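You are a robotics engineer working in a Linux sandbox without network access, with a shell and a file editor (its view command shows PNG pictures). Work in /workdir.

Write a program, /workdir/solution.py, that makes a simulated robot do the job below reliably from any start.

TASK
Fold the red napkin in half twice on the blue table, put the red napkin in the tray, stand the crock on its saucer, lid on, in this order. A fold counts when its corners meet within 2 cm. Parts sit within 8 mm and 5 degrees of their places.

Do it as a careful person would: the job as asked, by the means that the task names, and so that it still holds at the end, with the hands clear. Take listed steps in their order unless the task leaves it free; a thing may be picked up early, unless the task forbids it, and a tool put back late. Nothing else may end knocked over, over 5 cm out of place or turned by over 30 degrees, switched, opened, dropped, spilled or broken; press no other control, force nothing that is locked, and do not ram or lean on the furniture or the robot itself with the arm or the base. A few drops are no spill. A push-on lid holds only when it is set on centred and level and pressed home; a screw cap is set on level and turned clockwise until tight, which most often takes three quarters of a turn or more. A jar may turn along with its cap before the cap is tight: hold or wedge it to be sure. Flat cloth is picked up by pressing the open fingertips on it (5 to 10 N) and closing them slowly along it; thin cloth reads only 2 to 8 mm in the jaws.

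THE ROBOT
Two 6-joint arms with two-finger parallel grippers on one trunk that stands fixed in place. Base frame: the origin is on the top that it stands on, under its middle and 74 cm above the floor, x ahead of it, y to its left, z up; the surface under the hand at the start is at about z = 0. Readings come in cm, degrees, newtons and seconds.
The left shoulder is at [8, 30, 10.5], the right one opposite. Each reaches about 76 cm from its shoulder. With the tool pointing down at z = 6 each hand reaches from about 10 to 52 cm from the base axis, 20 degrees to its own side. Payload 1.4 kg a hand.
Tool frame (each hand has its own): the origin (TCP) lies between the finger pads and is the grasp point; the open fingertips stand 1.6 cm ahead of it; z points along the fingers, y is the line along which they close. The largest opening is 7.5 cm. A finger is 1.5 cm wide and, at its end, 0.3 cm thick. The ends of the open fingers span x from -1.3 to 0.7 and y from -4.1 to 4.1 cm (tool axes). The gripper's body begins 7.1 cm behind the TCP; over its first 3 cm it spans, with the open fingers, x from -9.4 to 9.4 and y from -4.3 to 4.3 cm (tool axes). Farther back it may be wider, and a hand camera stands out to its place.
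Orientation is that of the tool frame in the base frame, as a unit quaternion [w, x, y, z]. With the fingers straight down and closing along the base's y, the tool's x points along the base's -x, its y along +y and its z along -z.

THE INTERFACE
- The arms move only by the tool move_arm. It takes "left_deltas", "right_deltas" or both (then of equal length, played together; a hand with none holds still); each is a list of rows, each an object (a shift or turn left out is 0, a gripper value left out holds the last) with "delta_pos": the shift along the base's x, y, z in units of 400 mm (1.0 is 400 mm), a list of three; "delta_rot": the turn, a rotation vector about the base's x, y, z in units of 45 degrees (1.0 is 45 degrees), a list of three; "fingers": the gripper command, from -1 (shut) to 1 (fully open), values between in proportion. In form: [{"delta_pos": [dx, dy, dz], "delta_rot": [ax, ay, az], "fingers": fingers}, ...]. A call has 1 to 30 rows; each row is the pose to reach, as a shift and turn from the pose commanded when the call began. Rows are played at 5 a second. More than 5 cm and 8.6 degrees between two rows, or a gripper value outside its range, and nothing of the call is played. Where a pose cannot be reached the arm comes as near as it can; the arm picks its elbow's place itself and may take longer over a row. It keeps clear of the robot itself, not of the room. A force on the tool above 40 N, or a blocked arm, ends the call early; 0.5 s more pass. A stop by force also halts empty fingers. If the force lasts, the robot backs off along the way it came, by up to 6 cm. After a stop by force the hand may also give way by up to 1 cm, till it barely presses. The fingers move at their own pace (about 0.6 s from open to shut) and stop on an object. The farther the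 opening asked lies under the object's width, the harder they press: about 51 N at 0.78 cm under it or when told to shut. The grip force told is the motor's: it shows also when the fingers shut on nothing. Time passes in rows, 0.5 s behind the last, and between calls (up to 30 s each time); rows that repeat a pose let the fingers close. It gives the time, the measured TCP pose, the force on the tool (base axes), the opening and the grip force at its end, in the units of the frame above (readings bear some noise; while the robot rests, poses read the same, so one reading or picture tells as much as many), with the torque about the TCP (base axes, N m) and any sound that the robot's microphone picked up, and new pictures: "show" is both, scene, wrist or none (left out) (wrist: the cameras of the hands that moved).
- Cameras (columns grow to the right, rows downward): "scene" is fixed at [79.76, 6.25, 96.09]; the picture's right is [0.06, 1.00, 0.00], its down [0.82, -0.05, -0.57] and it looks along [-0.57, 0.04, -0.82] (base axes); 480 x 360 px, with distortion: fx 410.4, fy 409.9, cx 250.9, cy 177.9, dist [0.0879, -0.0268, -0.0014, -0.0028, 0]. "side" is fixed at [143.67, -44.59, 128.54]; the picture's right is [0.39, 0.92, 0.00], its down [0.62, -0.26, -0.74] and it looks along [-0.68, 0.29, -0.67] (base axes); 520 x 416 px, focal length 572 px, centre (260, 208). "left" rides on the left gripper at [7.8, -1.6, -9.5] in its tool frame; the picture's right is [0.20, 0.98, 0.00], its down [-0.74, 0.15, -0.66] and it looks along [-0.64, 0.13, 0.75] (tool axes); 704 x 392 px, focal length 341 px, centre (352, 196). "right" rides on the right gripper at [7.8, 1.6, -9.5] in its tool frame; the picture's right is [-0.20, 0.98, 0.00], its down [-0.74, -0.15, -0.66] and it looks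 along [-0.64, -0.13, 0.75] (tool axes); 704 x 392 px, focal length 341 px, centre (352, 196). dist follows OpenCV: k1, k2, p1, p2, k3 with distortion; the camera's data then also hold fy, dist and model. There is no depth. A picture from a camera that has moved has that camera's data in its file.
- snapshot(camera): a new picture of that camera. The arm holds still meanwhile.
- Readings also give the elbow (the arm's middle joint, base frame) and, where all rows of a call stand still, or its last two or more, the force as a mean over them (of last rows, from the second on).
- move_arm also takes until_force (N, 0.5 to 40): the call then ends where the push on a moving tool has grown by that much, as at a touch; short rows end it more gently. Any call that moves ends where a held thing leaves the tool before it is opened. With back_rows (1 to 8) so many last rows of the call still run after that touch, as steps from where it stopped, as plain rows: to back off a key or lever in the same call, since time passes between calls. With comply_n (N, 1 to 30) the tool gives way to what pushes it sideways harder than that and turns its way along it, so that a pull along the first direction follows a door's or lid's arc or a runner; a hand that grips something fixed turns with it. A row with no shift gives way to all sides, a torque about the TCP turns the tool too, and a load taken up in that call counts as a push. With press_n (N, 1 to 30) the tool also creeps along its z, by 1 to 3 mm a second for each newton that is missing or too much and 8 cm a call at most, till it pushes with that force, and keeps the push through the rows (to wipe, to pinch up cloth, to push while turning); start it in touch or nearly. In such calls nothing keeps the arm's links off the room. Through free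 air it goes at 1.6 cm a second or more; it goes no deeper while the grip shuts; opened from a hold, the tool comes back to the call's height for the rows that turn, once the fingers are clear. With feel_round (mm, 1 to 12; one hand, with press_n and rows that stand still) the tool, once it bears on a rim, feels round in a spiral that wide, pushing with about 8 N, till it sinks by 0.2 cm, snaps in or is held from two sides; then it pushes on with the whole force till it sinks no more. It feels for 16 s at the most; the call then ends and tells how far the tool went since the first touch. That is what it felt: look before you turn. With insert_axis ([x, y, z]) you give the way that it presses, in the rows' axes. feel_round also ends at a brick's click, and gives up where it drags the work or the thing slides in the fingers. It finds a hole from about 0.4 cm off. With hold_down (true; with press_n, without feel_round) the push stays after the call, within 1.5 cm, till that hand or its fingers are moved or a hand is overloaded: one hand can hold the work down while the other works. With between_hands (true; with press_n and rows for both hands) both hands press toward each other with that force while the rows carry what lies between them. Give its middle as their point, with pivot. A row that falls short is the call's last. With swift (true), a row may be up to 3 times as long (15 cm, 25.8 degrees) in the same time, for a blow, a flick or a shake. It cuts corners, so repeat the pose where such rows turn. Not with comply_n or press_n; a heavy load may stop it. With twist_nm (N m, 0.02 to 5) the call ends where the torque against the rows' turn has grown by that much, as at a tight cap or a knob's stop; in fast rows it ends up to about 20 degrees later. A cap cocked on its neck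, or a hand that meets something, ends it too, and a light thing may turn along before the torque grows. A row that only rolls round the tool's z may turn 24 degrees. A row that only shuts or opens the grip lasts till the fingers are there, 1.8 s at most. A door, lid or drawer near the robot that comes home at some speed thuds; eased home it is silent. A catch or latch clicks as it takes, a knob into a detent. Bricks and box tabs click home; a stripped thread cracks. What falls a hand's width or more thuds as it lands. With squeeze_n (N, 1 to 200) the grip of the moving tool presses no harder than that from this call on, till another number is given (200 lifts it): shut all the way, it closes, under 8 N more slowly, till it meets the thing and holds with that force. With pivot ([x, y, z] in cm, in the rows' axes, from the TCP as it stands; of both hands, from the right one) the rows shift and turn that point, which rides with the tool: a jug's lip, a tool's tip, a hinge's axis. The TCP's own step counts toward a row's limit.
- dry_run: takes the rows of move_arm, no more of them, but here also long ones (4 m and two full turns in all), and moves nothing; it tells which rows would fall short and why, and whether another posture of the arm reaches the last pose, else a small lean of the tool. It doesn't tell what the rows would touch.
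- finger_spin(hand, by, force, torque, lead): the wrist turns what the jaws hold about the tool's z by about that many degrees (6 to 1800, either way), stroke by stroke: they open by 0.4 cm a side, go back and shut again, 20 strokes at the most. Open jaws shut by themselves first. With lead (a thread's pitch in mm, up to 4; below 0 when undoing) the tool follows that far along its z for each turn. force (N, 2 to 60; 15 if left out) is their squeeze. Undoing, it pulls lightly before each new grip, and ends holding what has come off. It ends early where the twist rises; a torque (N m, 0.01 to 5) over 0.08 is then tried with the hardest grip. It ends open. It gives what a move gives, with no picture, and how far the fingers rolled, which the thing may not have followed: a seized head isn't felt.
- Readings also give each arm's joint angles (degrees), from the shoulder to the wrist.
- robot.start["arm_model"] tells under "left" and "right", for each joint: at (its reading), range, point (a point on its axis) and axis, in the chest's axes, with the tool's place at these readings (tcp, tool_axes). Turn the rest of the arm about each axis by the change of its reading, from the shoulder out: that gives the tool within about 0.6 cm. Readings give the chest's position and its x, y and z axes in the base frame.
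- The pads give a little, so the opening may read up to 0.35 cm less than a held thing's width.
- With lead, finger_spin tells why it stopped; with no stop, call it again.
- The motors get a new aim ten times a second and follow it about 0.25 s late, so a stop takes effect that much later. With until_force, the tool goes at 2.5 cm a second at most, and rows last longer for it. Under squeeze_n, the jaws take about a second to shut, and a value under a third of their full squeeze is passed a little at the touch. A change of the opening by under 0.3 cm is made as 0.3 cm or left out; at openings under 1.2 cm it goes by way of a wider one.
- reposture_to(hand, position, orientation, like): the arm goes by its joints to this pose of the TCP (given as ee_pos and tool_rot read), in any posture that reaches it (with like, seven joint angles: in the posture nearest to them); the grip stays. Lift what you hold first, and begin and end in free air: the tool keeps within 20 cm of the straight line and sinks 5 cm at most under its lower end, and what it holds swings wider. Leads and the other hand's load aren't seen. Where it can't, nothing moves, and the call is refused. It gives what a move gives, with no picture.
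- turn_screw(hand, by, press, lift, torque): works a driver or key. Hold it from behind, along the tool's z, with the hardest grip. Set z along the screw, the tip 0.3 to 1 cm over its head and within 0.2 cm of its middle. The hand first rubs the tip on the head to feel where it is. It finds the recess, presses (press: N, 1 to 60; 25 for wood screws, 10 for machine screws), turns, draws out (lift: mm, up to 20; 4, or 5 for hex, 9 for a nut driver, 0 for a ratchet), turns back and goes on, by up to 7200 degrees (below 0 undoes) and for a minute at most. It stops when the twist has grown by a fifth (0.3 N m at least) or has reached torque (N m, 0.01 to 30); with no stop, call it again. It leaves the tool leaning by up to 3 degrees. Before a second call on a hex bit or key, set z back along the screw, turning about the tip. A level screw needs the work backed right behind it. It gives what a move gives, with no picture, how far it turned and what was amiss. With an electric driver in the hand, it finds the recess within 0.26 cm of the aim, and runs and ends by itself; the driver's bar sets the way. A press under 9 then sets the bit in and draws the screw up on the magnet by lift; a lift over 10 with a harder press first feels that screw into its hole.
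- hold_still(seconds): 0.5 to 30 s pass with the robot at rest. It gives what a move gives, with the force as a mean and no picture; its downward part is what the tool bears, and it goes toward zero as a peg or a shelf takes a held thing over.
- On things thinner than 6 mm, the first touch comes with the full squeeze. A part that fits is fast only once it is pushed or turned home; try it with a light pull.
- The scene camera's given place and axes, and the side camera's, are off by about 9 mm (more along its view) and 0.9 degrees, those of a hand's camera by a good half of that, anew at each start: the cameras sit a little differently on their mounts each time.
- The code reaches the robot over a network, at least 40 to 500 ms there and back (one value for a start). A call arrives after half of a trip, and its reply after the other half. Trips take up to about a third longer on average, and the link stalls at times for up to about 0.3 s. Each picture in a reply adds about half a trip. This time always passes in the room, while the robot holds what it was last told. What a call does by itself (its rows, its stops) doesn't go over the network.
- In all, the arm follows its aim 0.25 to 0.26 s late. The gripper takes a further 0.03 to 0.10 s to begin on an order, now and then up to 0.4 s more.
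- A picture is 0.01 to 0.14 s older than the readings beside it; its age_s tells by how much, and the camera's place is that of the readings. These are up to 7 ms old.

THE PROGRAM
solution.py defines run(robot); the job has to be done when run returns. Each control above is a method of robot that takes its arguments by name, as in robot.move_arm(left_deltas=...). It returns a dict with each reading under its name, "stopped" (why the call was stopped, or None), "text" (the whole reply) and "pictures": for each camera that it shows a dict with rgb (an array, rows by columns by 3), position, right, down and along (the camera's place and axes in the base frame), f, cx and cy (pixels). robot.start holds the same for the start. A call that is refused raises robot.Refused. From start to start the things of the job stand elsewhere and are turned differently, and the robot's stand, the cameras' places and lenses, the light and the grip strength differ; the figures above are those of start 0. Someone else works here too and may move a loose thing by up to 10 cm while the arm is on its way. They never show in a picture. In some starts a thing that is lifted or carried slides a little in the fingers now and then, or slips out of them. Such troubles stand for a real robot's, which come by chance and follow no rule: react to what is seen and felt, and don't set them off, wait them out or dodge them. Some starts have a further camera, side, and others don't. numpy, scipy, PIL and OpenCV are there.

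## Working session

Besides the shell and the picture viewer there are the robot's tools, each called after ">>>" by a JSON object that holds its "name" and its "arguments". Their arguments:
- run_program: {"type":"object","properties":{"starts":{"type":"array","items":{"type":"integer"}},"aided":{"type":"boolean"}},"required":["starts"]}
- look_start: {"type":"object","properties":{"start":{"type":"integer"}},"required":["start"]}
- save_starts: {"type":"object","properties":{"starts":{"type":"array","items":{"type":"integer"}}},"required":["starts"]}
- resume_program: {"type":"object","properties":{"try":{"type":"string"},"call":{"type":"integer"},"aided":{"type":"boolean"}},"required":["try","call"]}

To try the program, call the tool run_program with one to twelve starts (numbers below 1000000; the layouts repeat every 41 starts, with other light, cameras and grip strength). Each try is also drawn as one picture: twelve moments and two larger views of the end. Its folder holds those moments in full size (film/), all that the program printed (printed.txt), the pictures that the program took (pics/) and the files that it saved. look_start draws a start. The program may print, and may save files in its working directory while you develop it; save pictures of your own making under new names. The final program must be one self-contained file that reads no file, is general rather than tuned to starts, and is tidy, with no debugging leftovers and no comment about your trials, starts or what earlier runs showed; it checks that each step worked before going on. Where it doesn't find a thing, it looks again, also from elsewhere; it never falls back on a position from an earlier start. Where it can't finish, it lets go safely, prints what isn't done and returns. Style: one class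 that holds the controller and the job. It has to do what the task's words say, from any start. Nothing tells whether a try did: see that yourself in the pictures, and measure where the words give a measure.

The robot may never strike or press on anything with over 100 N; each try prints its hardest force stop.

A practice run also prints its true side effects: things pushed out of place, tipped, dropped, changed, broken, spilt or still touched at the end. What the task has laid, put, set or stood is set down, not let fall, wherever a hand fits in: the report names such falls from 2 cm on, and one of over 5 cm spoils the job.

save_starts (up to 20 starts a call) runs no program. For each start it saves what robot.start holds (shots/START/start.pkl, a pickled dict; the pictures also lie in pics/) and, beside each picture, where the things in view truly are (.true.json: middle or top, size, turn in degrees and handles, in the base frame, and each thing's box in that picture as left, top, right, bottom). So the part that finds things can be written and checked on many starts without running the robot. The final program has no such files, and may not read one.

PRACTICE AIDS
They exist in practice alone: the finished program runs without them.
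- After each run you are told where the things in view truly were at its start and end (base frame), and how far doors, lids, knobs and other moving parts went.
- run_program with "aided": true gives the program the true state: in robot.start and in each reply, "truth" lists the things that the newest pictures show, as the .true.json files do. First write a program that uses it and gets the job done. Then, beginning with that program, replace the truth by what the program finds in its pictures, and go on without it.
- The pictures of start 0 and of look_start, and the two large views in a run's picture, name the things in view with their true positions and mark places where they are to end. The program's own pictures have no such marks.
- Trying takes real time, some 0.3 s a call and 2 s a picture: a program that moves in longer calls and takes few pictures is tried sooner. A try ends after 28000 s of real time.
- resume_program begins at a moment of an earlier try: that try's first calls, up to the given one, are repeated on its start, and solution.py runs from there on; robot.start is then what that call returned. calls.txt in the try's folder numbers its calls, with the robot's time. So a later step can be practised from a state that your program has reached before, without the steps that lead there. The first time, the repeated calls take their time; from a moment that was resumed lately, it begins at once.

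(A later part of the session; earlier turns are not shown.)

```bash
cd /workdir; cat > tmp/trx.py <<'EOF'
import numpy as np, math
unit=lambda v:v/np.linalg.norm(v)
def bezier(P,n):
    t=np.linspace(0,1,n)[:,None]; P=np.array(P)
    return (1-t)**3*P[0]+3*(1-t)**2*t*P[1]+3*(1-t)*t*t*P[2]+t**3*P[3]
spot=np.array([26.9,7.8]); inner=np.array([.85,-.53]); way=np.array([.707,.707]); end=np.array([38,45.])+9.1*way
far=np.linalg.norm(end-spot); c=bezier([spot,spot-far/6*inner,end-far/3*way,end],121)
for L in (8,10,12,14,16):
    tail=spot+L*inner; out=[]
    for k,p in enumerate(c):
        tail=p-L*unit(p-tail)
        if k%30==0: out.append((round(math.degrees(math.atan2(*(p-tail)[::-1]))), np.round(p-18.3*unit(p-tail),1).tolist()))
    print(L,out)
EOF
python3 tmp/trx.py; cat dev/p3_cloth.py; cat dev/p7_crock.py dev/p8_job.py dev/main.py
```

```text
8 [(148, [42.4, -1.9]), (120, [34.3, -1.1]), (82, [26.4, 8.9]), (64, [28.2, 24.0]), (53, [33.5, 36.7])]
10 [(148, [42.4, -1.9]), (124, [35.5, -0.3]), (87, [28.2, 8.7]), (67, [29.0, 23.6]), (55, [34.0, 36.4])]
12 [(148, [42.4, -1.9]), (127, [36.4, 0.3]), (93, [29.8, 8.7]), (71, [30.0, 23.3]), (58, [34.6, 36.0])]
14 [(148, [42.4, -1.9]), (130, [37.0, 0.8]), (97, [31.3, 8.9]), (74, [31.1, 22.9]), (60, [35.3, 35.6])]
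16 [(148, [42.4, -1.9]), (132, [37.5, 1.2]), (101, [32.6, 9.1]), (78, [32.2, 22.7]), (63, [36.1, 35.1])]


# ---------------------------------------------------------------- the napkin

SIDE = 31.4
CELL, CELLS = 0.25, 320  # the grid on which the napkin is mapped
FAR, NEAR = (0, 3), (1, 2)  # the left and the right corner of a side
CHECK = 2.35  # from one stripe of its pattern to the next
HEMS = (-0.33, 0.88)  # how far the first stripe lies inside one edge, and inside the opposite one
Shape = namedtuple("Shape", "cells red rim area")  # the napkin as it lies, seen from above
Grip = namedtuple("Grip", "point turn way")  # where and how the fingers are set down, and the way into the cloth


def table_top(views):
    """The coarse map of how far each point lies inside the blue table's edge."""
    votes = sum(overhead(v, ("table",), 0)[0] * (1 if v["name"] in HANDS else 0.2) for v in views)
    blue = cv2.morphologyEx((votes > 0.9).astype(np.uint8), cv2.MORPH_OPEN, np.ones((9, 9), np.uint8))
    count, labels, stats, _ = cv2.connectedComponentsWithStats(blue)
    cells = np.argwhere(labels == 1 + stats[1:, cv2.CC_STAT_AREA].argmax())[:, ::-1]
    top = cv2.fillConvexPoly(np.zeros_like(blue), cv2.convexHull(cells.astype(np.int32)), 1)
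    return cv2.distanceTransform(top, cv2.DIST_L2, 3) * MAP_STEP - 1


def distance_to(name, place, xy):
    """Level distance from points to a rigid thing; negative inside it."""
    if name in RIMS:
        return np.linalg.norm(xy - place[:2], axis=-1) - SIZES[name][0]
    local = np.abs((xy - place[:2]) @ turn(UP, place[2])[:2, :2]) - TRAY[0] - vec(1, -1) * place[3]
    return np.linalg.norm(np.maximum(local, 0), axis=-1) + np.minimum(local.max(-1), 0)


def cloth_evidence(view, points, hidden):
    """For a grid of points: how well the picture shows them as napkin, how well as bare table, and how red."""
    uv, depth = project(view, points)
    sight = view["at"] - points
    far = np.linalg.norm(sight, axis=2)
    t = sample(view["tints"], uv)
    seen = (sample(view["free"], uv) > 0) & (depth > 3) & (sight[..., 2] > 0.45 * far)
    for x, y, z, radius in hidden:
        along = np.clip(((vec(x, y, z) - points) * sight).sum(2) / far ** 2, 0, 1)
        seen &= np.linalg.norm(points + along[..., None] * sight - vec(x, y, z), axis=2) > radius
    warmth = t[..., 0] - t[..., 1]
    red = (sample(view["is"]["red"], uv) > 0.5) & seen
    red = cv2.morphologyEx(red.astype(np.uint8), cv2.MORPH_OPEN, np.ones((2, 2), np.uint8))
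    near_red = cv2.distanceTransform(1 - red, cv2.DIST_L2, 3) * CELL < 1.9
    cloth = seen & ((red > 0) | near_red & (warmth > 0.2) & (t[..., 1] > -0.29) & (t[..., 2] > -1.5))
    bare = seen & ~cloth & (t[..., 2] > -1.0)
    quality = view["f"] / far * (sight[..., 2] / far) ** 2
    return np.array([quality * cloth, quality * bare, t[..., 0]])


def silhouette(cloth, bare):
    """Mask of the largest patch where the evidence speaks for the napkin."""
    square = np.ones((3, 3), np.uint8)
    mask = cv2.morphologyEx((cloth > bare).astype(np.uint8), cv2.MORPH_CLOSE, square)
    mask = cv2.morphologyEx(ndimage.binary_fill_holes(mask).astype(np.uint8), cv2.MORPH_OPEN, square)
    count, labels, stats, _ = cv2.connectedComponentsWithStats(cv2.dilate(mask, square))
    return mask * (labels == 1 + stats[1:, cv2.CC_STAT_AREA].argmax()) if count > 1 else mask


def shape_of(xy, mask, red):
    contours = cv2.findContours(mask, cv2.RETR_EXTERNAL, cv2.CHAIN_APPROX_NONE)[0]
    return Shape(xy[mask > 0], red[mask > 0], xy[0, 0] + CELL * np.vstack(contours)[:, 0, ::-1], mask.sum() * CELL ** 2)


def pointed(shape):
    """How far each point of the outline juts out: 0 on a straight edge and 1 at a square corner."""
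    around = spatial.cKDTree(shape.cells).query_ball_point(shape.rim, 4.0, return_length=True) * CELL ** 2
    return np.clip(2 - around / (4 * math.pi), 0, 1)


def inward(shape, point):
    """The way from a point of the outline into the cloth."""
    return unit(shape.cells[np.linalg.norm(shape.cells - point, axis=1) < 5].mean(0) - point)


def nearest(points, point):
    return points[np.linalg.norm(points - point, axis=1).argmin()]


def corners(shape, ahead):
    """Corners of the four straight sides that fit the outline: far left, near left, near right, far right."""
    rim = shape.rim
    box = cv2.boxPoints(cv2.minAreaRect(rim.astype(np.float32))).astype(float)
    for reach in (2.5, 1.2, 0.7):
        lines = []
        for a, b in zip(box, np.roll(box, -1, 0)):
            along = unit(b - a)
            s, off = (rim - a) @ along, (rim - a) @ (-along[1], along[0])
            used = (s > 1) & (s < np.linalg.norm(b - a) - 1) & (np.abs(off) < reach)
            if used.sum() > 12:
                fit = cv2.fitLine(rim[used].astype(np.float32), cv2.DIST_L1, 0, 0.01, 0.01)[:, 0].astype(float)
                if abs(fit[:2] @ along) > 0.95:
                    along, a = fit[:2], fit[2:]
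            normal = vec(-along[1], along[0])
            normal *= np.sign(normal @ (a - box.mean(0)))
            lines.append([*normal, normal @ a + CELL / 2])
        lines = np.array(lines)
        box = np.array([np.linalg.lstsq(lines[[k - 1, k], :2], lines[[k - 1, k], 2], rcond=None)[0] for k in range(4)])
    box = box[np.argsort([heading(c - box.mean(0)) for c in box])]
    return np.roll(box, -np.argmax([unit(box[k] - box[(k + 1) % 4]) @ ahead[:2] for k in range(4)]), 0)


def sides(box):
    """Lengths of the left, near, right and far side."""
    return np.linalg.norm(box - np.roll(box, -1, 0), axis=1)


def blunt(shape, box):
    """How far the cloth falls short of each corner."""
    return np.array([np.linalg.norm(nearest(shape.rim, c) - c) for c in box])


def ragged(rim, box):
    """How far points of the outline stray from the four sides."""
    polygon = box.astype(np.float32)
    return np.percentile([abs(cv2.pointPolygonTest(polygon, (float(x), float(y)), True)) for x, y in rim], 98)


def hems(shape, square):
    """How far the pattern's first stripe lies inside the left, near, right and far edge of the flat napkin."""
    fit = []
    for ends in zip(square, np.roll(square, -1, 0)):
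        inside = (shape.cells - ends[0]) @ square_to(ends, square.mean(0) - ends[0])[1]
        weight = np.maximum(1 - np.abs(inside - 1.2 - CHECK) / CHECK, 0)
        fit.append(weight * (shape.red - weight @ shape.red / weight.sum()) @ np.cos(2 * np.pi * (inside - HEMS[0]) / CHECK))
    return np.array([HEMS[int(fit[k] < fit[k - 2])] for k in range(4)])


def top_corner(shape, corner, axes, hem):
    """The outermost place near a corner of the outline where the pattern runs as at a corner of the cloth; or None.

    The axes point along the two edges that meet there, and hem tells how far along each the first stripe lies.
    """
    def scan(image, kernel):
        return cv2.filter2D(image, -1, kernel.astype(np.float32), borderType=cv2.BORDER_CONSTANT)

    def mean(image):
        return ndimage.gaussian_filter(image * mask, 1.6 / CELL) / np.maximum(ndimage.gaussian_filter(mask, 1.6 / CELL), 1e-3)
    origin = nearest(shape.cells, corner) - 64 * CELL
    index = np.round((shape.cells - origin) / CELL).astype(int)
    used = (np.abs(index - 64) <= 64).all(1)
    mask, red = np.zeros((2, 129, 129), np.float32)
    mask[tuple(index[used].T)], red[tuple(index[used].T)] = 1, shape.red[used]
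    red -= mean(red)
    red *= mask / np.sqrt(mean(red ** 2) + 1e-4)
    fits = []
    for angle in range(-28, 29, 4):
        uv = CELL * (np.indices((65, 65)).transpose(1, 2, 0) - 32) @ turn(UP, angle)[:2, :2] @ axes.T
        stripes = np.clip(2.2 * np.cos(2 * np.pi * (uv - hem) / CHECK), -1, 1)
        checks = stripes.sum(2) + 0.35 * stripes.prod(2)
        bands = [((uv[..., e] - 0.15) // CHECK == row) & (np.abs(uv[..., 1 - e] - 1.5 - CHECK) < CHECK) for e in (0, 1) for row in (0, 1)]
        fits.append([scan(red, (checks - checks[band].mean()) * band / checks[band].std() / band.sum()) for band in bands])
        fits[-1].append(scan(1 - mask, (np.abs(uv - 3.15) < 2.85).all(2) * (uv.sum(2) > 2) * CELL ** 2))
    total = np.array(fits)[:, :4].mean(1)
    *bands, bare = np.take_along_axis(np.array(fits), total.argmax(0)[None, None], 0)[0]
    fit = np.min(bands, axis=0)
    peaks = (total.max(0) == ndimage.maximum_filter(total.max(0), 5)) & (fit > 0.45) & (bare < 0.5)
    found = (origin + CELL * np.argwhere(peaks) - corner) @ axes.T
    merit = np.where((np.abs(found - 2) < 5).all(1), np.minimum(fit[peaks], 0.68) - 0.055 * found.sum(1), 0)
    return found[merit.argmax()] if merit.max(initial=0) > 0.25 else None


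def misfit(shape, box, k, hem, size):
    """The top layer's corner at corner k of a napkin folded to this size, and its way to the corners beneath; or None."""
    axes = corner_axes(box, k)
    top = top_corner(shape, box[k], axes, hem)
    if top is None:
        return None
    # Where the outline is too long for the folds, the top layer sticks out and hides the corners beneath.
    hidden = np.maximum(np.linalg.norm(box[[3 - k, k ^ 1]] - box[k], axis=1) - size - 0.3 - np.maximum(top, 0), 0)
    return box[k] + top @ axes, (hidden + 0.2 - top) @ axes


def drift(before, after, point):
    """How well the pattern round a point is found again in a later picture, and how far it has shifted."""
    def patch(view, half):
        return sample(view["is"]["red"].astype(np.float32), project(view, plane(point - half, 0.1, (20 * half + 1,) * 2, 0.3))[0])
    fit = cv2.matchTemplate(patch(after, 10), patch(before, 5), cv2.TM_CCOEFF_NORMED)
    shift = 0.1 * np.array(np.unravel_index(fit.argmax(), fit.shape)) - 5
    return fit.max() * (np.linalg.norm(shift) < 4.5), shift


def bezier(points, count):
    s = np.linspace(0, 1, count)[:, None]
    return sum(math.comb(3, k) * s ** k * (1 - s) ** (3 - k) * p for k, p in enumerate(points))


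def diagonal(box, k):
    """The way from a corner into the cloth."""
    return unit(unit(box[k - 1] - box[k]) + unit(box[(k + 1) % 4] - box[k]))


def corner_axes(box, k):
    """Two directions, square to each other, along the sides from corner k to corner 3 - k and to its other neighbour."""
    middle = diagonal(box, k)
    return np.array([unit(middle + unit(edge - (edge @ middle) * middle)) for edge in box[[3 - k, k ^ 1]] - box[k]])


def border(box):
    """Points along the four sides."""
    return np.linspace(box, np.roll(box, -1, 0), 8, endpoint=False).reshape(-1, 2)


def square_to(ends, way):
    """The direction of the side between two corners, and the one square to it that is nearest a way."""
    along = unit(ends[0] - ends[1])
    return np.array([along, unit(way - (way @ along) * along)])

    # ------------------------------------------------------------ the crockery

    def locate(self, name, hand):
        """Measure from close by where a rigid thing stands, looking for it if it has left its place; the picture that shows it."""
        used, views = [], []
        for _ in range(6):
            place = self.places[name]
            used.append(self.lookout(hand, outline(name, place)[::4], 0.0, used))
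            views += self.visit({hand: used[-1]}, 0.0)
            found = measure(views[-1:], name, place)
            if found is not None and np.linalg.norm(found[:2] - place[:2]) < 1.5:
                self.places[name] = found
                return views[-1]
            if found is None:
                views.append(self.look("scene"))
                found = self.spotted(views, name)
            if found is not None:
                self.places[name] = found
            elif len(used) == 3:
                self.search(name)
        raise Unfinished(f"the {name} is not to be seen")

    def grasp(self, name, hand, side, lean, yaw, place):
        """The tool's pose on the crock's rim or the lid's knob, when its foot is at a place."""
        aside, height, depth = GRASPS[name][:3]
        R = tool(heading(place[:2] - BASE[hand]) + yaw, lean)
        # The fingers widen to one side, and the crock's round wall centres itself on them.
        wider = abs(aside) / 5 * (0.82 - lean / 40) * unit(R[:, 0] * (1, 1, 0))
        return place + height * UP + side * aside * R[:, 1] - depth * R[:, 2] + wider, R

    def way_over(self, name, hand, start, goal):
        """A way round the arm's base from above one place to above another, just high enough to pass the other things."""
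        polar = [(np.linalg.norm(p[:2] - BASE[hand]), heading(p[:2] - BASE[hand])) for p in (start, goal)]
        count = 2 + int(np.linalg.norm(goal[:2] - start[:2]) / 2.5)
        way = np.array([vec(*BASE[hand], 0) + r * turn(UP, a)[:, 0] for r, a in np.linspace(*polar, count)])
        for other in STUFF:
            if other != name:
                top = self.places[other][2] + SIZES[other][1] if other in SIZES else TRAY[1]
                passing = distance_to(other, self.places[other], way[:, :2]) < SIZES[name][0] + 3.5
                way[:, 2] = np.maximum(way[:, 2], top * passing)
        return way + 1.8 * UP

    def plan_move(self, name, start, goal):
        """Hand, side of the rim, lean and first and last yaw with which a thing gets to a goal upright; or None."""
        others = [[*self.places[n][:2], self.places[n][2] + z, r] for n, z, r in (("crock", 2, 6.5), ("lid", 0, 4.5))
                  if n != name and np.linalg.norm(self.places[n][:2] - start[:2]) > 3]

        def fits(yaw, place):
            balls = self.exactly(hand, *self.grasp(name, hand, side, lean, yaw, place), margin=2.5)
            return balls is not None and gap(balls, rested) > APART and (not others or gap(balls[6:-1], np.array(others)) > 0.3)
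        for hand in sorted(HANDS, key=lambda h: max(np.linalg.norm(p[:2] - BASE[h]) for p in (start, goal))):
            rested, way = body(OTHER[hand], REST[OTHER[hand]]), self.way_over(name, hand, start, goal)
            for lean in (0, 5, 10, 15, 20, 25, 30, 35, 40, 45, -10, -20):
                options = []
                for side in (1, -1):
                    first, last = ([yaw for yaw in range(-100, 101, 20) if all(fits(yaw, p + z * UP) for z in (-1, 4))]
                                   for p in (start, goal))
                    options += [(abs(a - b) + abs(a) + abs(b), side, a, b) for a in first for b in last]
                for _, side, a, b in sorted(options)[:40]:
                    if all(map(fits, np.linspace(a, b, len(way)), way)):
                        return hand, side, lean, a, b
        return None

    def move(self, name, goal, base=None):
        """Take the crock or the lid and set its foot down at a goal, perhaps on a base; False if it was missed or lost."""
        plan = self.plan_move(name, self.places[name], goal)
        if plan is None:
            raise Unfinished(f"the {name} cannot be reached")
        hand, side, lean, first, last = plan
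        opening, thinnest = GRASPS[name][3:]
        pose = lambda place, yaw=first: self.grasp(name, hand, side, lean, yaw, place)
        held = lambda: self.holds(hand) and self.width(hand) > thinnest
        start, placed = self.places[name], False
        self.swing({OTHER[hand]: REST[OTHER[hand]], hand: self.command(hand, *self.within_reach(hand, *pose(start + 9 * UP)))},
                   {hand: opening})
        self.glide({hand: [pose(start + 4.2 * UP)]}, step=2.5)
        self.settle({hand: pose(start + 4.2 * UP)}, tries=2)
        seen = measure([self.look(hand)], name, start)
        if not self.watch(self.look("scene")) and (seen is None or np.linalg.norm(seen - start) < 1.5):
            start = start if seen is None else seen
            self.settle({hand: pose(start + 4.2 * UP)})
            if self.nudge({hand: -4.2 * UP}, step=1.0):
                self.settle({hand: pose(start)}, tries=2)
                self.hold({hand: 0}, 2)
        if held():
            way = self.way_over(name, hand, start, goal)
            self.glide({hand: [pose(way[0])]}, step=1.5)
            self.settle({hand: pose(way[0])}, within=0.4, tries=2)
            sag = (self.true(hand, self.aimed(hand))[0][2] - self.pose(hand)[0][2]) * UP
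            poses = [pose(p + sag, yaw) for p, yaw in zip(way, np.linspace(first, last, len(way)))]
            if held() and self.glide({hand: poses[1:]}, step=2.2) and held():
                if base and self.watch(self.look("scene"), [base]):
                    goal = vec(*self.places[base][:2], goal[2])
                    self.glide({hand: [pose(vec(*goal[:2], way[-1][2]) + sag, last)]}, step=2.2)
                self.set_down(name, hand, lambda place: pose(place, last), goal, way[-1][2])
                self.places[name], placed = np.array(goal), True
        self.hold({hand: opening})
        self.nudge({hand: 4 * UP})
        p, R = self.pose(hand)
        self.glide({hand: [self.within_reach(hand, p + 5 * UP, R)]})
        return placed

    def set_down(self, name, hand, pose, goal, height):
        """From above the goal: see how the thing sits in the fingers, centre it and lower it till it stands."""
        over = goal + 1.6 * UP
        self.nudge({hand: (over[2] - height) * UP}, step=1.0)
        self.settle({hand: pose(over)})
        seen = measure([self.look(hand)], name, over + self.pose(hand)[0] - pose(over)[0])
        if seen is not None and (1.2 if name == "crock" else 0) < np.linalg.norm(seen - over) < 2.5:
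            self.settle({hand: (self.pose(hand)[0] + (over - seen) * (1, 1, 0), pose(over)[1])}, within=0.1)
        self.nudge({hand: -2.5 * UP}, step=0.4, rest=1)

    def nearer_hand(self, name):
        return min(HANDS, key=lambda h: np.linalg.norm(self.places[name][:2] - BASE[h]))

    def stack(self, name, base, rise):
        """Set one thing centred on another, its foot so much higher."""
        for _ in range(6):
            if np.linalg.norm((self.places[name] - self.places[base])[:2]) > 5:
                self.locate(base, self.nearer_hand(base))
                self.locate(name, self.nearer_hand(name))
            goal = self.places[base] + rise * UP
            if self.plan_move(name, self.places[name], goal) is None:
                reach = lambda xy: np.linalg.norm(xy - BASE[self.nearer_hand(base)], axis=2)
                self.park(name, lambda xy: np.abs(reach(xy) - 38), goal)
                self.locate(name, self.nearer_hand(name))
            placed = self.move(name, goal, base)
            view = self.locate(name, self.nearer_hand(name))
            under = measure([view], base, self.places[base]) if base == "saucer" else None
            if under is not None and np.linalg.norm(under - self.places[base]) < 2:
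                self.places[base] = under
            if placed and np.linalg.norm((self.places[name] - self.places[base])[:2]) < 0.5:
                return
        raise Unfinished(f"the {name} is not centred on the {base}")

    def park(self, name, cost, goal=None):
        """Stand the crock or the lid at a free place of little cost, from which it gets on to a goal if one is given."""
        xy, room = self.room([n for n in STUFF if n != name])
        cost = cost(xy) + 0.3 * np.linalg.norm(xy - self.places[name][:2], axis=2) + 6 * np.maximum(SIZES[name][0] + 3 - room, 0)
        free = [vec(*p, 0) for p in xy.reshape(-1, 2)[np.argsort(cost.ravel())[:3000:40]]]
        for _ in range(4):
            self.locate(name, self.nearer_hand(name))
            place = next((p for p in free if self.plan_move(name, self.places[name], p)
                          and (goal is None or self.plan_move(name, p, goal))), None)
            if place is None or self.move(name, place):
                return

    def make_way(self, name):
        """Stand the crock or the lid clear of the napkin and of where that is to be laid out."""
        def cost(xy):
            beside = np.abs((xy - self.middle[:2]) @ self.axes[:2, :2]).max(2) - SIDE / 2 - 3
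            apart = np.linalg.norm(xy - self.places["napkin"][:2], axis=2) - 11
            return 6 * np.maximum(SIZES[name][0] + 3 - np.minimum(beside, apart), 0)
        self.park(name, cost)

    # ------------------------------------------------------------ the job

    def prepare(self):
        self.survey()
        self.make_room()

    def make_room(self):
        for name in self.plan_zone():
            self.make_way(name)
        self.disturbed = False

    def napkin(self, attempts=7):
        """Fold the napkin twice and put it in the tray; from the beginning again if a check fails."""
        for left in reversed(range(attempts)):
            try:
                return self.fold_and_store()
            except Unfinished:
                self.put_down()
                if not left:
                    raise
                self.search("napkin")

    def do(self):
        steps = [("finding the things", self.prepare),
                 ("folding the napkin and putting it in the tray", self.napkin),
                 ("standing the crock on its saucer", lambda: self.stack("crock", "saucer", WELL)),
                 ("putting the lid on", lambda: self.stack("lid", "crock", SEAT))]
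        try:
            while steps:
                steps[0][1]()
                steps.pop(0)
        except Unfinished as trouble:
            print(f"Stopped: {trouble}. Not done: {'; '.join(name for name, _ in steps)}.")
            self.put_down()
        self.swing(REST)


def run(robot):
    Job(robot).do()
```

```bash
cd /workdir; sed -n '/def tug/,/def align/p' dev_bak037/p6_fold.py; diff dev_bak053/p6_fold.py dev/p6_fold.py | head -90; cat tmp/ed.py; cat dev/x30.py dev/x22.py
```

```text
110c110
<                 facing = unit(ends[0] - middle) @ unit(self.places["tray"][:2] - middle)
---
>                 facing = unit(ends[1] - middle) @ unit(self.places["tray"][:2] - middle)
121,122c121,122
<         """The best way to take the quartered napkin by its last fold after one of these shifts: shift, hand and grip."""
<         edge, inner = box[2:].mean(0), square_to(box[2:], box[0] - box[3])[1]
---
>         """The best way to take the quartered napkin by its open end after one of these shifts: shift, hand and grip."""
>         edge, inner = box[:2].mean(0), square_to(box[:2], box[3] - box[0])[1]
125c125
<             grip = self.edge_grip(hand, edge + shifts[n][0], inner, 5.0, 4, other=REST[OTHER[hand]], askew=20)
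---
>             grip = self.edge_grip(hand, edge + shifts[n][0], inner, 6.0, 3, other=REST[OTHER[hand]], askew=20)
165c165
<         goal = end[0] + (square_to(start, way) @ (spot - start[0]) * (1, -1) + (0.5, self.OVER)) @ square_to(end, way)
---
>         goal = end[0] + (square_to(start, way) @ (spot - start[0]) * (1, -1) + (0.0, self.OVER)) @ square_to(end, way)
173c173
<         """Take the quartered napkin by its last fold and draw it over the rim into the middle of the tray."""
---
>         """Take the quartered napkin by its open end and draw it over the rim into the middle of the tray."""
180c180
<         self.pinch({hand: grip}, 5.0, within=0.2)
---
>         self.pinch({hand: grip}, 6.0, within=0.2)
185c185
<         end, yaw, spin = tray[:2] + 9 * way, heading(self.pose(hand)[1][:, 1]) - 90, wrap(heading(way) - heading(-inner))
---
>         end, yaw, spin = tray[:2] + 5 * way, heading(self.pose(hand)[1][:, 1]) - 90, wrap(heading(way) - heading(-inner))
187,189c187,189
<         curve = bezier([spot, spot - far / 4 * inner, end - far / 2.5 * way, end], 9)[1:]
<         heights = np.minimum(5.0, 2.6 + np.linalg.norm(curve - end, axis=1) / 3)
<         self.carry({hand: [(vec(*curve[k], heights[k]), tool(yaw + spin * min(1, (k + 1) / 6))) for k in range(8)]}, step=2.0)
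---
>         curve = bezier([spot, spot - far / 4 * inner, end - far / 2.5 * way, end], 9)
>         heights = np.minimum(5.5, 2.6 + np.linalg.norm(curve - end, axis=1) / 3)
>         self.carry({hand: [(vec(*curve[k], heights[k]), tool(yaw + spin * min(1, k / 6))) for k in range(9)]}, step=2.0)
191c191,194
<         box = self.align(tray[:2] + (box - box.mean(0)) @ turn(UP, -spin)[:2, :2], {0: hem}, 1.6)
---
>         box = self.folded(tray[:2] + (box - box.mean(0)) @ turn(UP, -spin)[:2, :2], 1.6)[1]
>         self.smooth([(box[:2].mean(0), -way)])
>         self.smooth([(box[0], diagonal(box, 0))])
>         box = self.align(box, {0: hem}, 1.6)
def edit(p, pairs):
    p='/workdir/'+p; s=open(p).read()
    for a,b in pairs:
        assert s.count(a)==1,(p,a,s.count(a))
        s=s.replace(a,b)
    open(p,'w').write(s)
def between(p,a,b,new):
    p='/workdir/'+p; s=open(p).read(); i=s.index(a); k=s.index(b,i) if b else len(s)
    open(p,'w').write(s[:i]+new+s[k:])


def experiment(j):
    try:
        trial(j)
    finally:
        print("".join(l[:190].rstrip() + "\n" for l in open("log.txt") if " P " in l or "pinch" in l or "!" in l and "joint 6" not in l or "variant" in l))


def watch_folds(j, square):
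    """Logs the true corners round each action from the flat napkin on."""
    ids = [np.linalg.norm(own(j)[:, :2] - c, axis=1).argmin() for c in square]
    state = dict(ids=ids, quartered=False)

    def note(tag, look=True):
        if look:
            j.look("scene")
        C = own(j)[state["ids"]]
        ev(j, "note", what=tag, ids=state["ids"], quartered=state["quartered"])
        if not state["quartered"]:
            return j.log("P", tag, meet(j), *[np.round(c, 1) for c in C], "top", j.truth["red napkin"]["top_z"])
        j.log("P", tag, meet(j), np.round(C[0], 1), "BCD uv", *[np.round(np.r_[(c - C[0])[:2] @ state["frame"].T, c[2]], 1) for c in C[1:]], "top", j.truth["red napkin"]["top_z"])
    return state, note


def trial(j):
    resume(j)
    j.look("scene")
    shape = j.map_napkin(HANDS, ring(j.middle, 19, 0.3))
    square = corners(shape, j.axes[:, 0])
    state, note = watch_folds(j, square)
    pattern = hems(shape, square)
    box = j.fold_once(square, j.side_grips(shape, j.side_corners(shape, NEAR)))
    j.align = lambda box, hems, height: j.folded(box, height)[1]
    box = j.square_up(box, pattern)
    note("doubled")
    j.OVER = OVER
    if j.second_fold(box, [(np.zeros(2), 0)])[3][0] == 0:
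        state["ids"] = state["ids"][::-1]
    box, hem = j.fold_again(box, pattern)
    state.update(quartered=True, frame=corner_axes(box, 0))
    note("quartered")
    carry, smooth, folded = j.carry, j.smooth, j.folded

    def spy_carry(*a, **kw):
        note("pinched")
        carry(*a, **kw)
        note("held")

    def spy_folded(*a):
        r = folded(*a)
        state["frame"] = corner_axes(r[1], 0)
        note("mapped", False)
        return r

    def spy_smooth(*a):
        smooth(*a)
        note("smoothed")
    j.carry, j.smooth, j.folded = spy_carry, spy_smooth, spy_folded
    j.to_tray(box, hem)


OVER = -0.4


def spy(j):
    """Logs the truth round tugs and measurements."""
    tug, slide, nudge = j.tug, j.slide, j.nudge
    j.tugs = 0

    def spy_tug(corner, shift, inner):
        C0 = own(j)
        j.INSET, j.WIDE, j.MORE, j.FIRM = variant = VARIANTS[j.tugs % len(VARIANTS)]
        j.tugs += 1
        steps, widths, forces = [], [], []

        def spy_slide(grips, *a):
            (h,) = grips
            if not steps:
                forces.append(j.state[h + "_force"][2])
            j.look(h)
            widths.append(j.width(h))
            steps.append((j.tip(h), own(j)))
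            r = slide(grips, *a)
            j.look("scene")
            steps.append((j.tip(h), own(j)))
            return r
        j.slide = spy_slide
        try:
            tug(corner, shift, inner)
        finally:
            j.slide = slide
        j.look("scene")
        C1 = own(j)
        ev(j, "tug", C0=C0, corner=corner, shift=shift, inner=inner, variant=variant, steps=steps, widths=widths, forces=forces, stage=j.stage)
        j.log("TUG", j.stage, variant, "asked", shift, "w", widths, "F", forces, "moved", *[np.round(d, 1) for d in C1 - C0], "->", meet(j))

    def spy_misfit(shape, box, k, hem, size):
        r = plain(shape, box, k, hem, size)
        ev(j, "misfit", box=box, k=k, hem=hem, size=size, found=r, stage=j.stage)
        j.log("MISFIT", j.stage, k, None if r is None else r[1], meet(j))
        if TRUTH:
            C = own(j)[:, :2]
            r = C[TOP], np.delete(C, TOP, 0).mean(0) - C[TOP]
            j.log("MISFIT true", r[1])
        return r
    plain = misfit
    globals()["misfit"], j.tug = spy_misfit, spy_tug


def experiment(j):
    try:
        trial(j)
    finally:
        print("".join(l[:210].rstrip() + "\n" for l in open("log.txt") if " P " in l or "TUG" in l or "MISFIT" in l or "!" in l and "joint 6" not in l or " X " in l))


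def trial(j):
    resume(j)
    spy(j)
    j.look("scene")
    C = own(j)
    shape = j.map_napkin(HANDS, ring(j.places["napkin"], 10, 1.0), sharp=4.0)
    box = corners(shape, j.axes[:, 0])
    box = np.roll(box, -np.linalg.norm(box - C[:, :2].mean(0), axis=1).argmin(), 0)
    if (box[3] - box[0])[1] < (box[1] - box[0])[1]:
        box = box[[0, 3, 2, 1]]
    pairs(j, "before")
    j.stage = "table"
    if TABLE:
        box = j.align(box, {0: vec(.88, .88)}, 1.0)
        pairs(j, "table")
    j.stage = "tray"
    j.to_tray(box, vec(.88, .88))
    pairs(j, "tray")
```

```bash
cd /workdir; grep -l "def tug" dev_bak*/p6_fold.py runs/03[3-9]*/solution.py; for r in 035 038; do echo == $r; sed -n '/    def tug/,/    def align/p' runs/${r}_start1804/solution.py; grep -h "TUG\|MISFIT" runs/${r}_start1804/log.txt | cut -c1-230; tail -2 runs/${r}_start1804/solution.py; done; cat tmp/mock.py | head -120
```

```text
dev_bak053/p6_fold.py
runs/038_start1804/solution.py
runs/039_start1804/solution.py
== 035

OPEN, INSIDE, HIGH, LEAN, BACK, TUG, TOP = 5.0, 3.75, 5.0, 0, [], [(5.0, 3.5, -0.3)], 2
== 038
    def tug(self, corner, shift, inner):
        """Pinch the top layer a little way inside its corner, shift it and spread it out again."""
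        point = corner + self.INSET * inner
        for hand in sorted(HANDS, key=lambda h: abs(np.linalg.norm(point - BASE[h]) - 34)):
            R = self.stance(hand, point, inner, self.WIDE, REST[OTHER[hand]], askew=30)
            if R is not None:
                break
        else:
            return
        grips = {hand: Grip(point, R, inner)}
        self.rest(OTHER[hand])
        depth = self.press(grips, self.WIDE, within=0.2, firmer=self.FIRM)[hand]
        self.holding.add(hand)
        self.slide(grips, np.r_[np.linspace(self.WIDE, 1.3, 4)[1:], 0, 0], self.SHARE)
        p, R = self.pose(hand)
        self.nudge({hand: (depth + self.LIFT) * UP})
        self.nudge({hand: vec(*shift, 0)}, step=1.0)
        self.settle({hand: (vec(*(p[:2] + shift), self.pose(hand)[0][2]), R)}, 0.2, tries=1)
        self.nudge({hand: -(depth / 2 + self.LIFT) * UP}, step=1.0)
        self.slide(grips, np.linspace(1.3, self.WIDE + 0.5, 4), self.SHARE)
        self.holding.remove(hand)
        self.nudge({hand: 7 * UP})

    def align(self, box, hems, height):
[13 290s] MISFIT table 0 [-0.66 -1.29] (2.0, 2.5)
[31 311s] TUG table (5.0, 4.5, 0.5, -0.3, 1.0) asked [-0.66 -1.29] w [0.13] F [11.0] moved [-0.7 -0.5 -0.3] [-0.9 -0.4  0. ] [-1.2 -1.2  0.6] [-0.6 -0.3 -0.1] -> (1.8, 2.1)
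[36 315s] MISFIT table 0 [-0.32 -0.37] (1.8, 2.1)
[54 345s]  MISFIT tray 0 [-1.82 -3.01] (2.6, 4.3)
[69 360s]  TUG tray (5.0, 4.5, 0.5, -0.3, 1.0) asked [-1.82 -3.01] w [0.21] F [8.1] moved [-2.2 -2.5 -0.2] [-2.3 -2.7  0. ] [-1.9 -3.1  0. ] [-1.7 -2.7  0. ] -> (2.1, 4.1)
[76 368s]  MISFIT tray 0 [ 1.08 -2.75] (2.1, 4.1)
[93 386s]  TUG tray (5.0, 4.5, 0.5, -0.3, 1.0) asked [ 1.08 -2.75] w [0.18] F [11.5] moved [-0.3 -1.2 -0.1] [-0.4 -1.2  0. ] [ 0.8 -1.5  0. ] [-0.3 -1.3  0. ] -> (3.0, 5.0)
[96 388s]  MISFIT tray 0 [ 3.3  -1.76] (3.0, 5.0)
[111 404s]  TUG tray (5.0, 4.5, 0.5, -0.3, 1.0) asked [ 3.3  -1.76] w [0.18] F [7.8] moved [ 0.3 -0.8 -0.2] [ 0.4 -0.8  0. ] [ 3.5 -0.8  0. ] [ 0.5 -0.9 -0.1] -> (5.9, 8.0)
[116 412s]  MISFIT tray 0 [-5.96 -1.15] (5.9, 8.0)

VARIANTS = [(5.0, 4.5, 0.5, -0.3, 1.0)]
"""Kinematic dry run of the whole job on the layouts' true places."""
exec(open('/workdir/tmp/rep.py').read())
import traceback, time
def fake_places(j,s):
    T=things(s)
    for n in RIMS: j.places[n]=vec(*T[NAMES[n]]['centre'][:2],0)
    j.places['tray']=vec(*T['tray']['centre'][:2],T['tray']['yaw'],-0.5)
    j.places['napkin']=vec(*T['red napkin']['centre'][:2],0)
    t=([v for k,v in T.items() if 'table' in k]+[dict(top=[T['tray']['centre'][0]-18.5,T['tray']['centre'][1]-35],yaw=90)])[0]; xy=plane(MAP_ORIGIN,MAP_STEP,MAP_SHAPE,0)[...,:2]
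    c=t.get('centre') or t.get('top'); loc=np.abs((xy-c[:2])@turn(UP,t['yaw'])[:2,:2]); j.top=((loc[...,0]<69.5)&(loc[...,1]<37)).astype(np.uint8); j.inside=cv2.distanceTransform(j.top, cv2.DIST_L2, 3) * MAP_STEP - 1
class MockRobot:
    class Refused(Exception): pass
    def __init__(s):
        st=pickle.load(open('/workdir/shots/0/start.pkl','rb')); s.start={k:v for k,v in st.items() if k!='pictures'}; s.st=dict(s.start); s.notes=[]; s.stage=''; s.t=0; s.thick=0.2
    def reposture_to(s,**kw): return s.st
    def move_arm(s,swift=False,**kw):
        st=dict(s.st,stopped=None,text=''); n=0; tracks={}
        for h in HANDS:
            p0,R0=vec(*s.st[h+'_ee_pos']),from_quat(s.st[h+'_tool_rot']); rows=kw.get(h+'_deltas'); tracks[h]=[joints(h,p0,R0)]
            if not rows: continue
            pp,RR=p0,R0; n=len(rows); tracks[h]=[]
            for r in rows:
                p=p0+40*vec(*r['delta_pos']); R=Rotation.from_rotvec(45*vec(*r['delta_rot']),degrees=True).as_matrix()@R0
                k=3 if swift else 1
                if np.linalg.norm(p-pp)>5*k or np.linalg.norm(rotvec(R@RR.T))>8.6*k: s.notes.append((s.stage,'ROW',h,np.linalg.norm(p-pp).round(1),np.linalg.norm(rotvec(R@RR.T)).round(1)))
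                assert -1<=r['fingers']<=1
                pp,RR=p,R; q=joints(h,p,R); tracks[h].append(q)
                if slack(q)<-1: s.notes.append((s.stage,'limit',h,np.round(q).tolist()))
                if gap(body(h,q)[7:],np.vstack([body(h,q)[:2],[*BASE[h],4,5]]))<-0.3 or gap(body(h,q)[2:],POLE)<3: s.notes.append((s.stage,'self',h))
            st[h+'_ee_pos']=p.tolist(); st[h+'_tool_rot']=to_quat(R); w=(r['fingers']+1)*3.75
            st[h+'_width']=w if w>0 else (s.st[h+'_width'] if s.st[h+'_width']<0.1 or s.st[h+'_width']==s.thick else (s.thick if p[2]<3.5 or s.thick>0.41 and p[2]<12 else 0))
        g=min(gap(body('left',tracks['left'][min(i,len(tracks['left'])-1)]),body('right',tracks['right'][min(i,len(tracks['right'])-1)])) for i in range(n))
        if g<3: s.notes.append((s.stage,'gap',round(g,1)))
        if g<3 and os.environ.get('V'):
            for i in range(n):
                q=[tracks[h][min(i,len(tracks[h])-1)] for h in HANDS]; a,b=body('left',q[0]),body('right',q[1]); D=np.linalg.norm(a[:,None,:3]-b[None,:,:3],axis=2)-a[:,None,3]-b[None,:,3]
                if D.min()==g: print(s.stage,i,n,round(g,1),np.unravel_index(D.argmin(),D.shape),a[-1,:3].round(),b[-1,:3].round(),np.round(q[0]),np.round(q[1]))
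        s.t+=0.2*n+0.9; s.st=st; return st
def poly(P):
    P=np.array(P)[:,:2]; pts=plane(P.mean(0)-40,CELL,(CELLS,CELLS),0)[...,:2]; m=np.zeros((CELLS,CELLS),np.uint8)
    cv2.fillPoly(m,[np.round((P-pts[0,0])/CELL).astype(np.int32)[:,::-1]],1); return shape_of(pts,m,m*1.0)
class Mock(Job):
    def look(s,name): return None
    def command(s,hand,p,R):
        try: return super().command(hand,p,R)
        except Unfinished:
            raise Unfinished(f"reach {hand} {p} r {np.linalg.norm(p[:2]-BASE[hand]):.0f} az {heading(p[:2]-BASE[hand]):.0f} y {R[:,1]} z {R[:,2]}")
    def survey(s): s.swing(REST)
    def locate(s,name,hand):
        s.visit({hand:s.lookout(hand,outline(name,s.places[name])[::4],0.0)},0.0); return s.places[name]
    def rect(s,c,a,b,R=None):
        R=s.axes if R is None else R
        return [c+R@vec(u*a/2,v*b/2,0) for u,v in ((1,1),(-1,1),(-1,-1),(1,-1))]
    def map_napkin(s,hands,guess,matters=None,sharp=0):
        hand=min(hands,key=lambda h: np.linalg.norm(guess.mean(0)[:2]-BASE[h])); s.visit({hand:s.lookout(hand,guess,0.0)},0.0)
        F=s.far; k=s.script.pop(0)
        if k=='half' and s.robot.stage=='map_napkin' and sharp==0: raise Unfinished('NOT FLAT')
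        if k=='half' and guess[0,2]>0.9: k='quarter' if guess[0,2]<1.5 else 'tray'
        if k=='heap':
            if np.linalg.norm(s.places['napkin'][:2]-BASE[s.near])>57: s.script.insert(0,'heap'); P=ring(s.places['napkin'],8); s.places['napkin']=s.middle; return poly(P)
            return poly(ring(s.places['napkin'],8)*1+np.random.default_rng(0).normal(0,.3,(48,3)))
        if k=='drag': return poly([s.at(-4,-20,0,F),s.at(6,0,0,F),s.at(1,10,0,F),s.at(-8,0,0,F)])
        if k=='tri': return poly([s.at(-13,-18,0,F),s.at(8,0,0,F),s.at(-13,18,0,F)])
        if k=='near': return poly(s.rect(s.at(-1,0,0,F),24,31))
        if k=='messy': return poly(s.rect(s.at(-1,0,0,F),28,31))
        if k=='skew': return poly(s.rect(s.at(1,0,0,F),28,28))
        if k=='flat': return poly(s.rect(s.middle,31.2,31.2))
        if k=='half': return poly(s.rect(guess.mean(0),15.4,31))
        if k=='quarter': return poly(s.rect(guess.mean(0),15.4,15.4))
        if k=='tray': return poly(s.rect(vec(*s.places['tray'][:2],0),15.4,15.4,turn(UP,s.places['tray'][2])))
    def stretch(s,middle,turns,span):
        span=36 if s.script[0]=='tri' else 29
        s.carry({h:[(middle+s.axes[:,1]*side*(span+2)/2,turns[h])] for h,side in zip(HANDS,(1,-1))}); return span
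    def watch(s,*a): return []
    def second_fold(s,box,shifts):
        r=super().second_fold(box,shifts); s.robot.notes.append(('f2',r[0].round().astype(int).tolist(),r[1][0]+'WRONG'*(r[3][0]==3)) if r[0].any() or len(shifts)==1 else ('',)); return r
    def tray_grip(s,box,shifts):
        r=super().tray_grip(box,shifts); s.robot.notes.append(('T',r[0].round().astype(int).tolist(),r[1][0])); return r
    def check(s,*a): pass
    def move(s,name,goal,base=None):
        s.robot.thick={'crock':0.45,'lid':2.2}[name]; s.robot.notes.append((name,s.plan_move(name,s.places[name],goal)))
        r=super().move(name,goal,base); s.robot.thick=0.2; return r
    def both(s,grip):
        r=super().both(grip)
        if r is None: s.robot.notes.append((s.robot.stage,'NOGRIP'))
        return r
    def leeway(s,poses):
        try: return super().leeway(poses)
        except Unfinished: raise Unfinished('leeway '+' '.join(f"{h} {p} x {R[:,0]} z {R[:,2]}" for h,p,R in poses if s.posture(h,p,R) is None))
    def smooth(s,ks):
        s.n=0; super().smooth(ks)
        if s.n<len(ks): s.robot.notes.append(('NOSTROKE',np.round(ks[0][0]).tolist(),len(ks)-s.n))
    def stroke(s,grips): s.n+=len(grips); super().stroke(grips)
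    def let_go(s,hands,opening=4.0):
        if opening==3.0: s.robot.notes.append((s.robot.stage[:6]+str(len(hands)),'lean',[round(math.degrees(math.acos(min(1,-s.pose(h)[1][2,2])))) for h in hands]))
        super().let_go(hands,opening)
def staged(name):
    inner=getattr(Mock,name)
    def call(s,*a,**k):
        old,s.robot.stage=s.robot.stage,name
        r=inner(s,*a,**k); s.robot.stage=old; return r
    setattr(Mock,name,call)
for n in ('spread','open_out','draw_out','lay_out','fold_once','fold_again','square_up','to_tray','stack','make_way','map_napkin','locate','lift_heap','take','take_side','smooth','carry_over'): staged(n)
drift=lambda *a:(1,np.zeros(2))
measure=lambda views,name,place: np.array(place)
if __name__=='__main__':
  for s in map(int,sys.argv[1:]):
    r=MockRobot(); j=Mock(r); t0=time.time()
    try: fake_places(j,s)
    except Exception as e: print(s,'no shot'); continue
    j.KIND=os.environ.get('KIND','edge'); j.script=['heap','drag','tri','near','near','messy','flat',]+['half']*19; err=''; room=0
    try:
        j.prepare()
        sq=np.array([j.at(u,v,0,'left')[:2] for u in np.linspace(-15.6,15.6,17) for v in np.linspace(-15.6,15.6,17)]); room=j.clearance(sq).min()
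        j.fold_and_store(); j.stack('crock','saucer',WELL); j.stack('lid','crock',SEAT); j.swing(REST)
    except Unfinished as e: err='UNFINISHED '+r.stage+' '+str(e)+' '+' < '.join(f.name for f in traceback.extract_tb(e.__traceback__)[::-1] if f.name!='call')
    notes=[]
    for n in r.notes:
        if n[:2] not in [m[:2] for m in notes]: notes.append(n)
    print(s,j.middle[:2],round(heading(j.axes[:,0])),j.near[0],f'room {room:.1f} t {r.t:.0f} cpu {time.time()-t0:.0f}',err,' '.join(' '.join(map(str,n)).replace("'",'')+';' for n in notes),flush=True)
```

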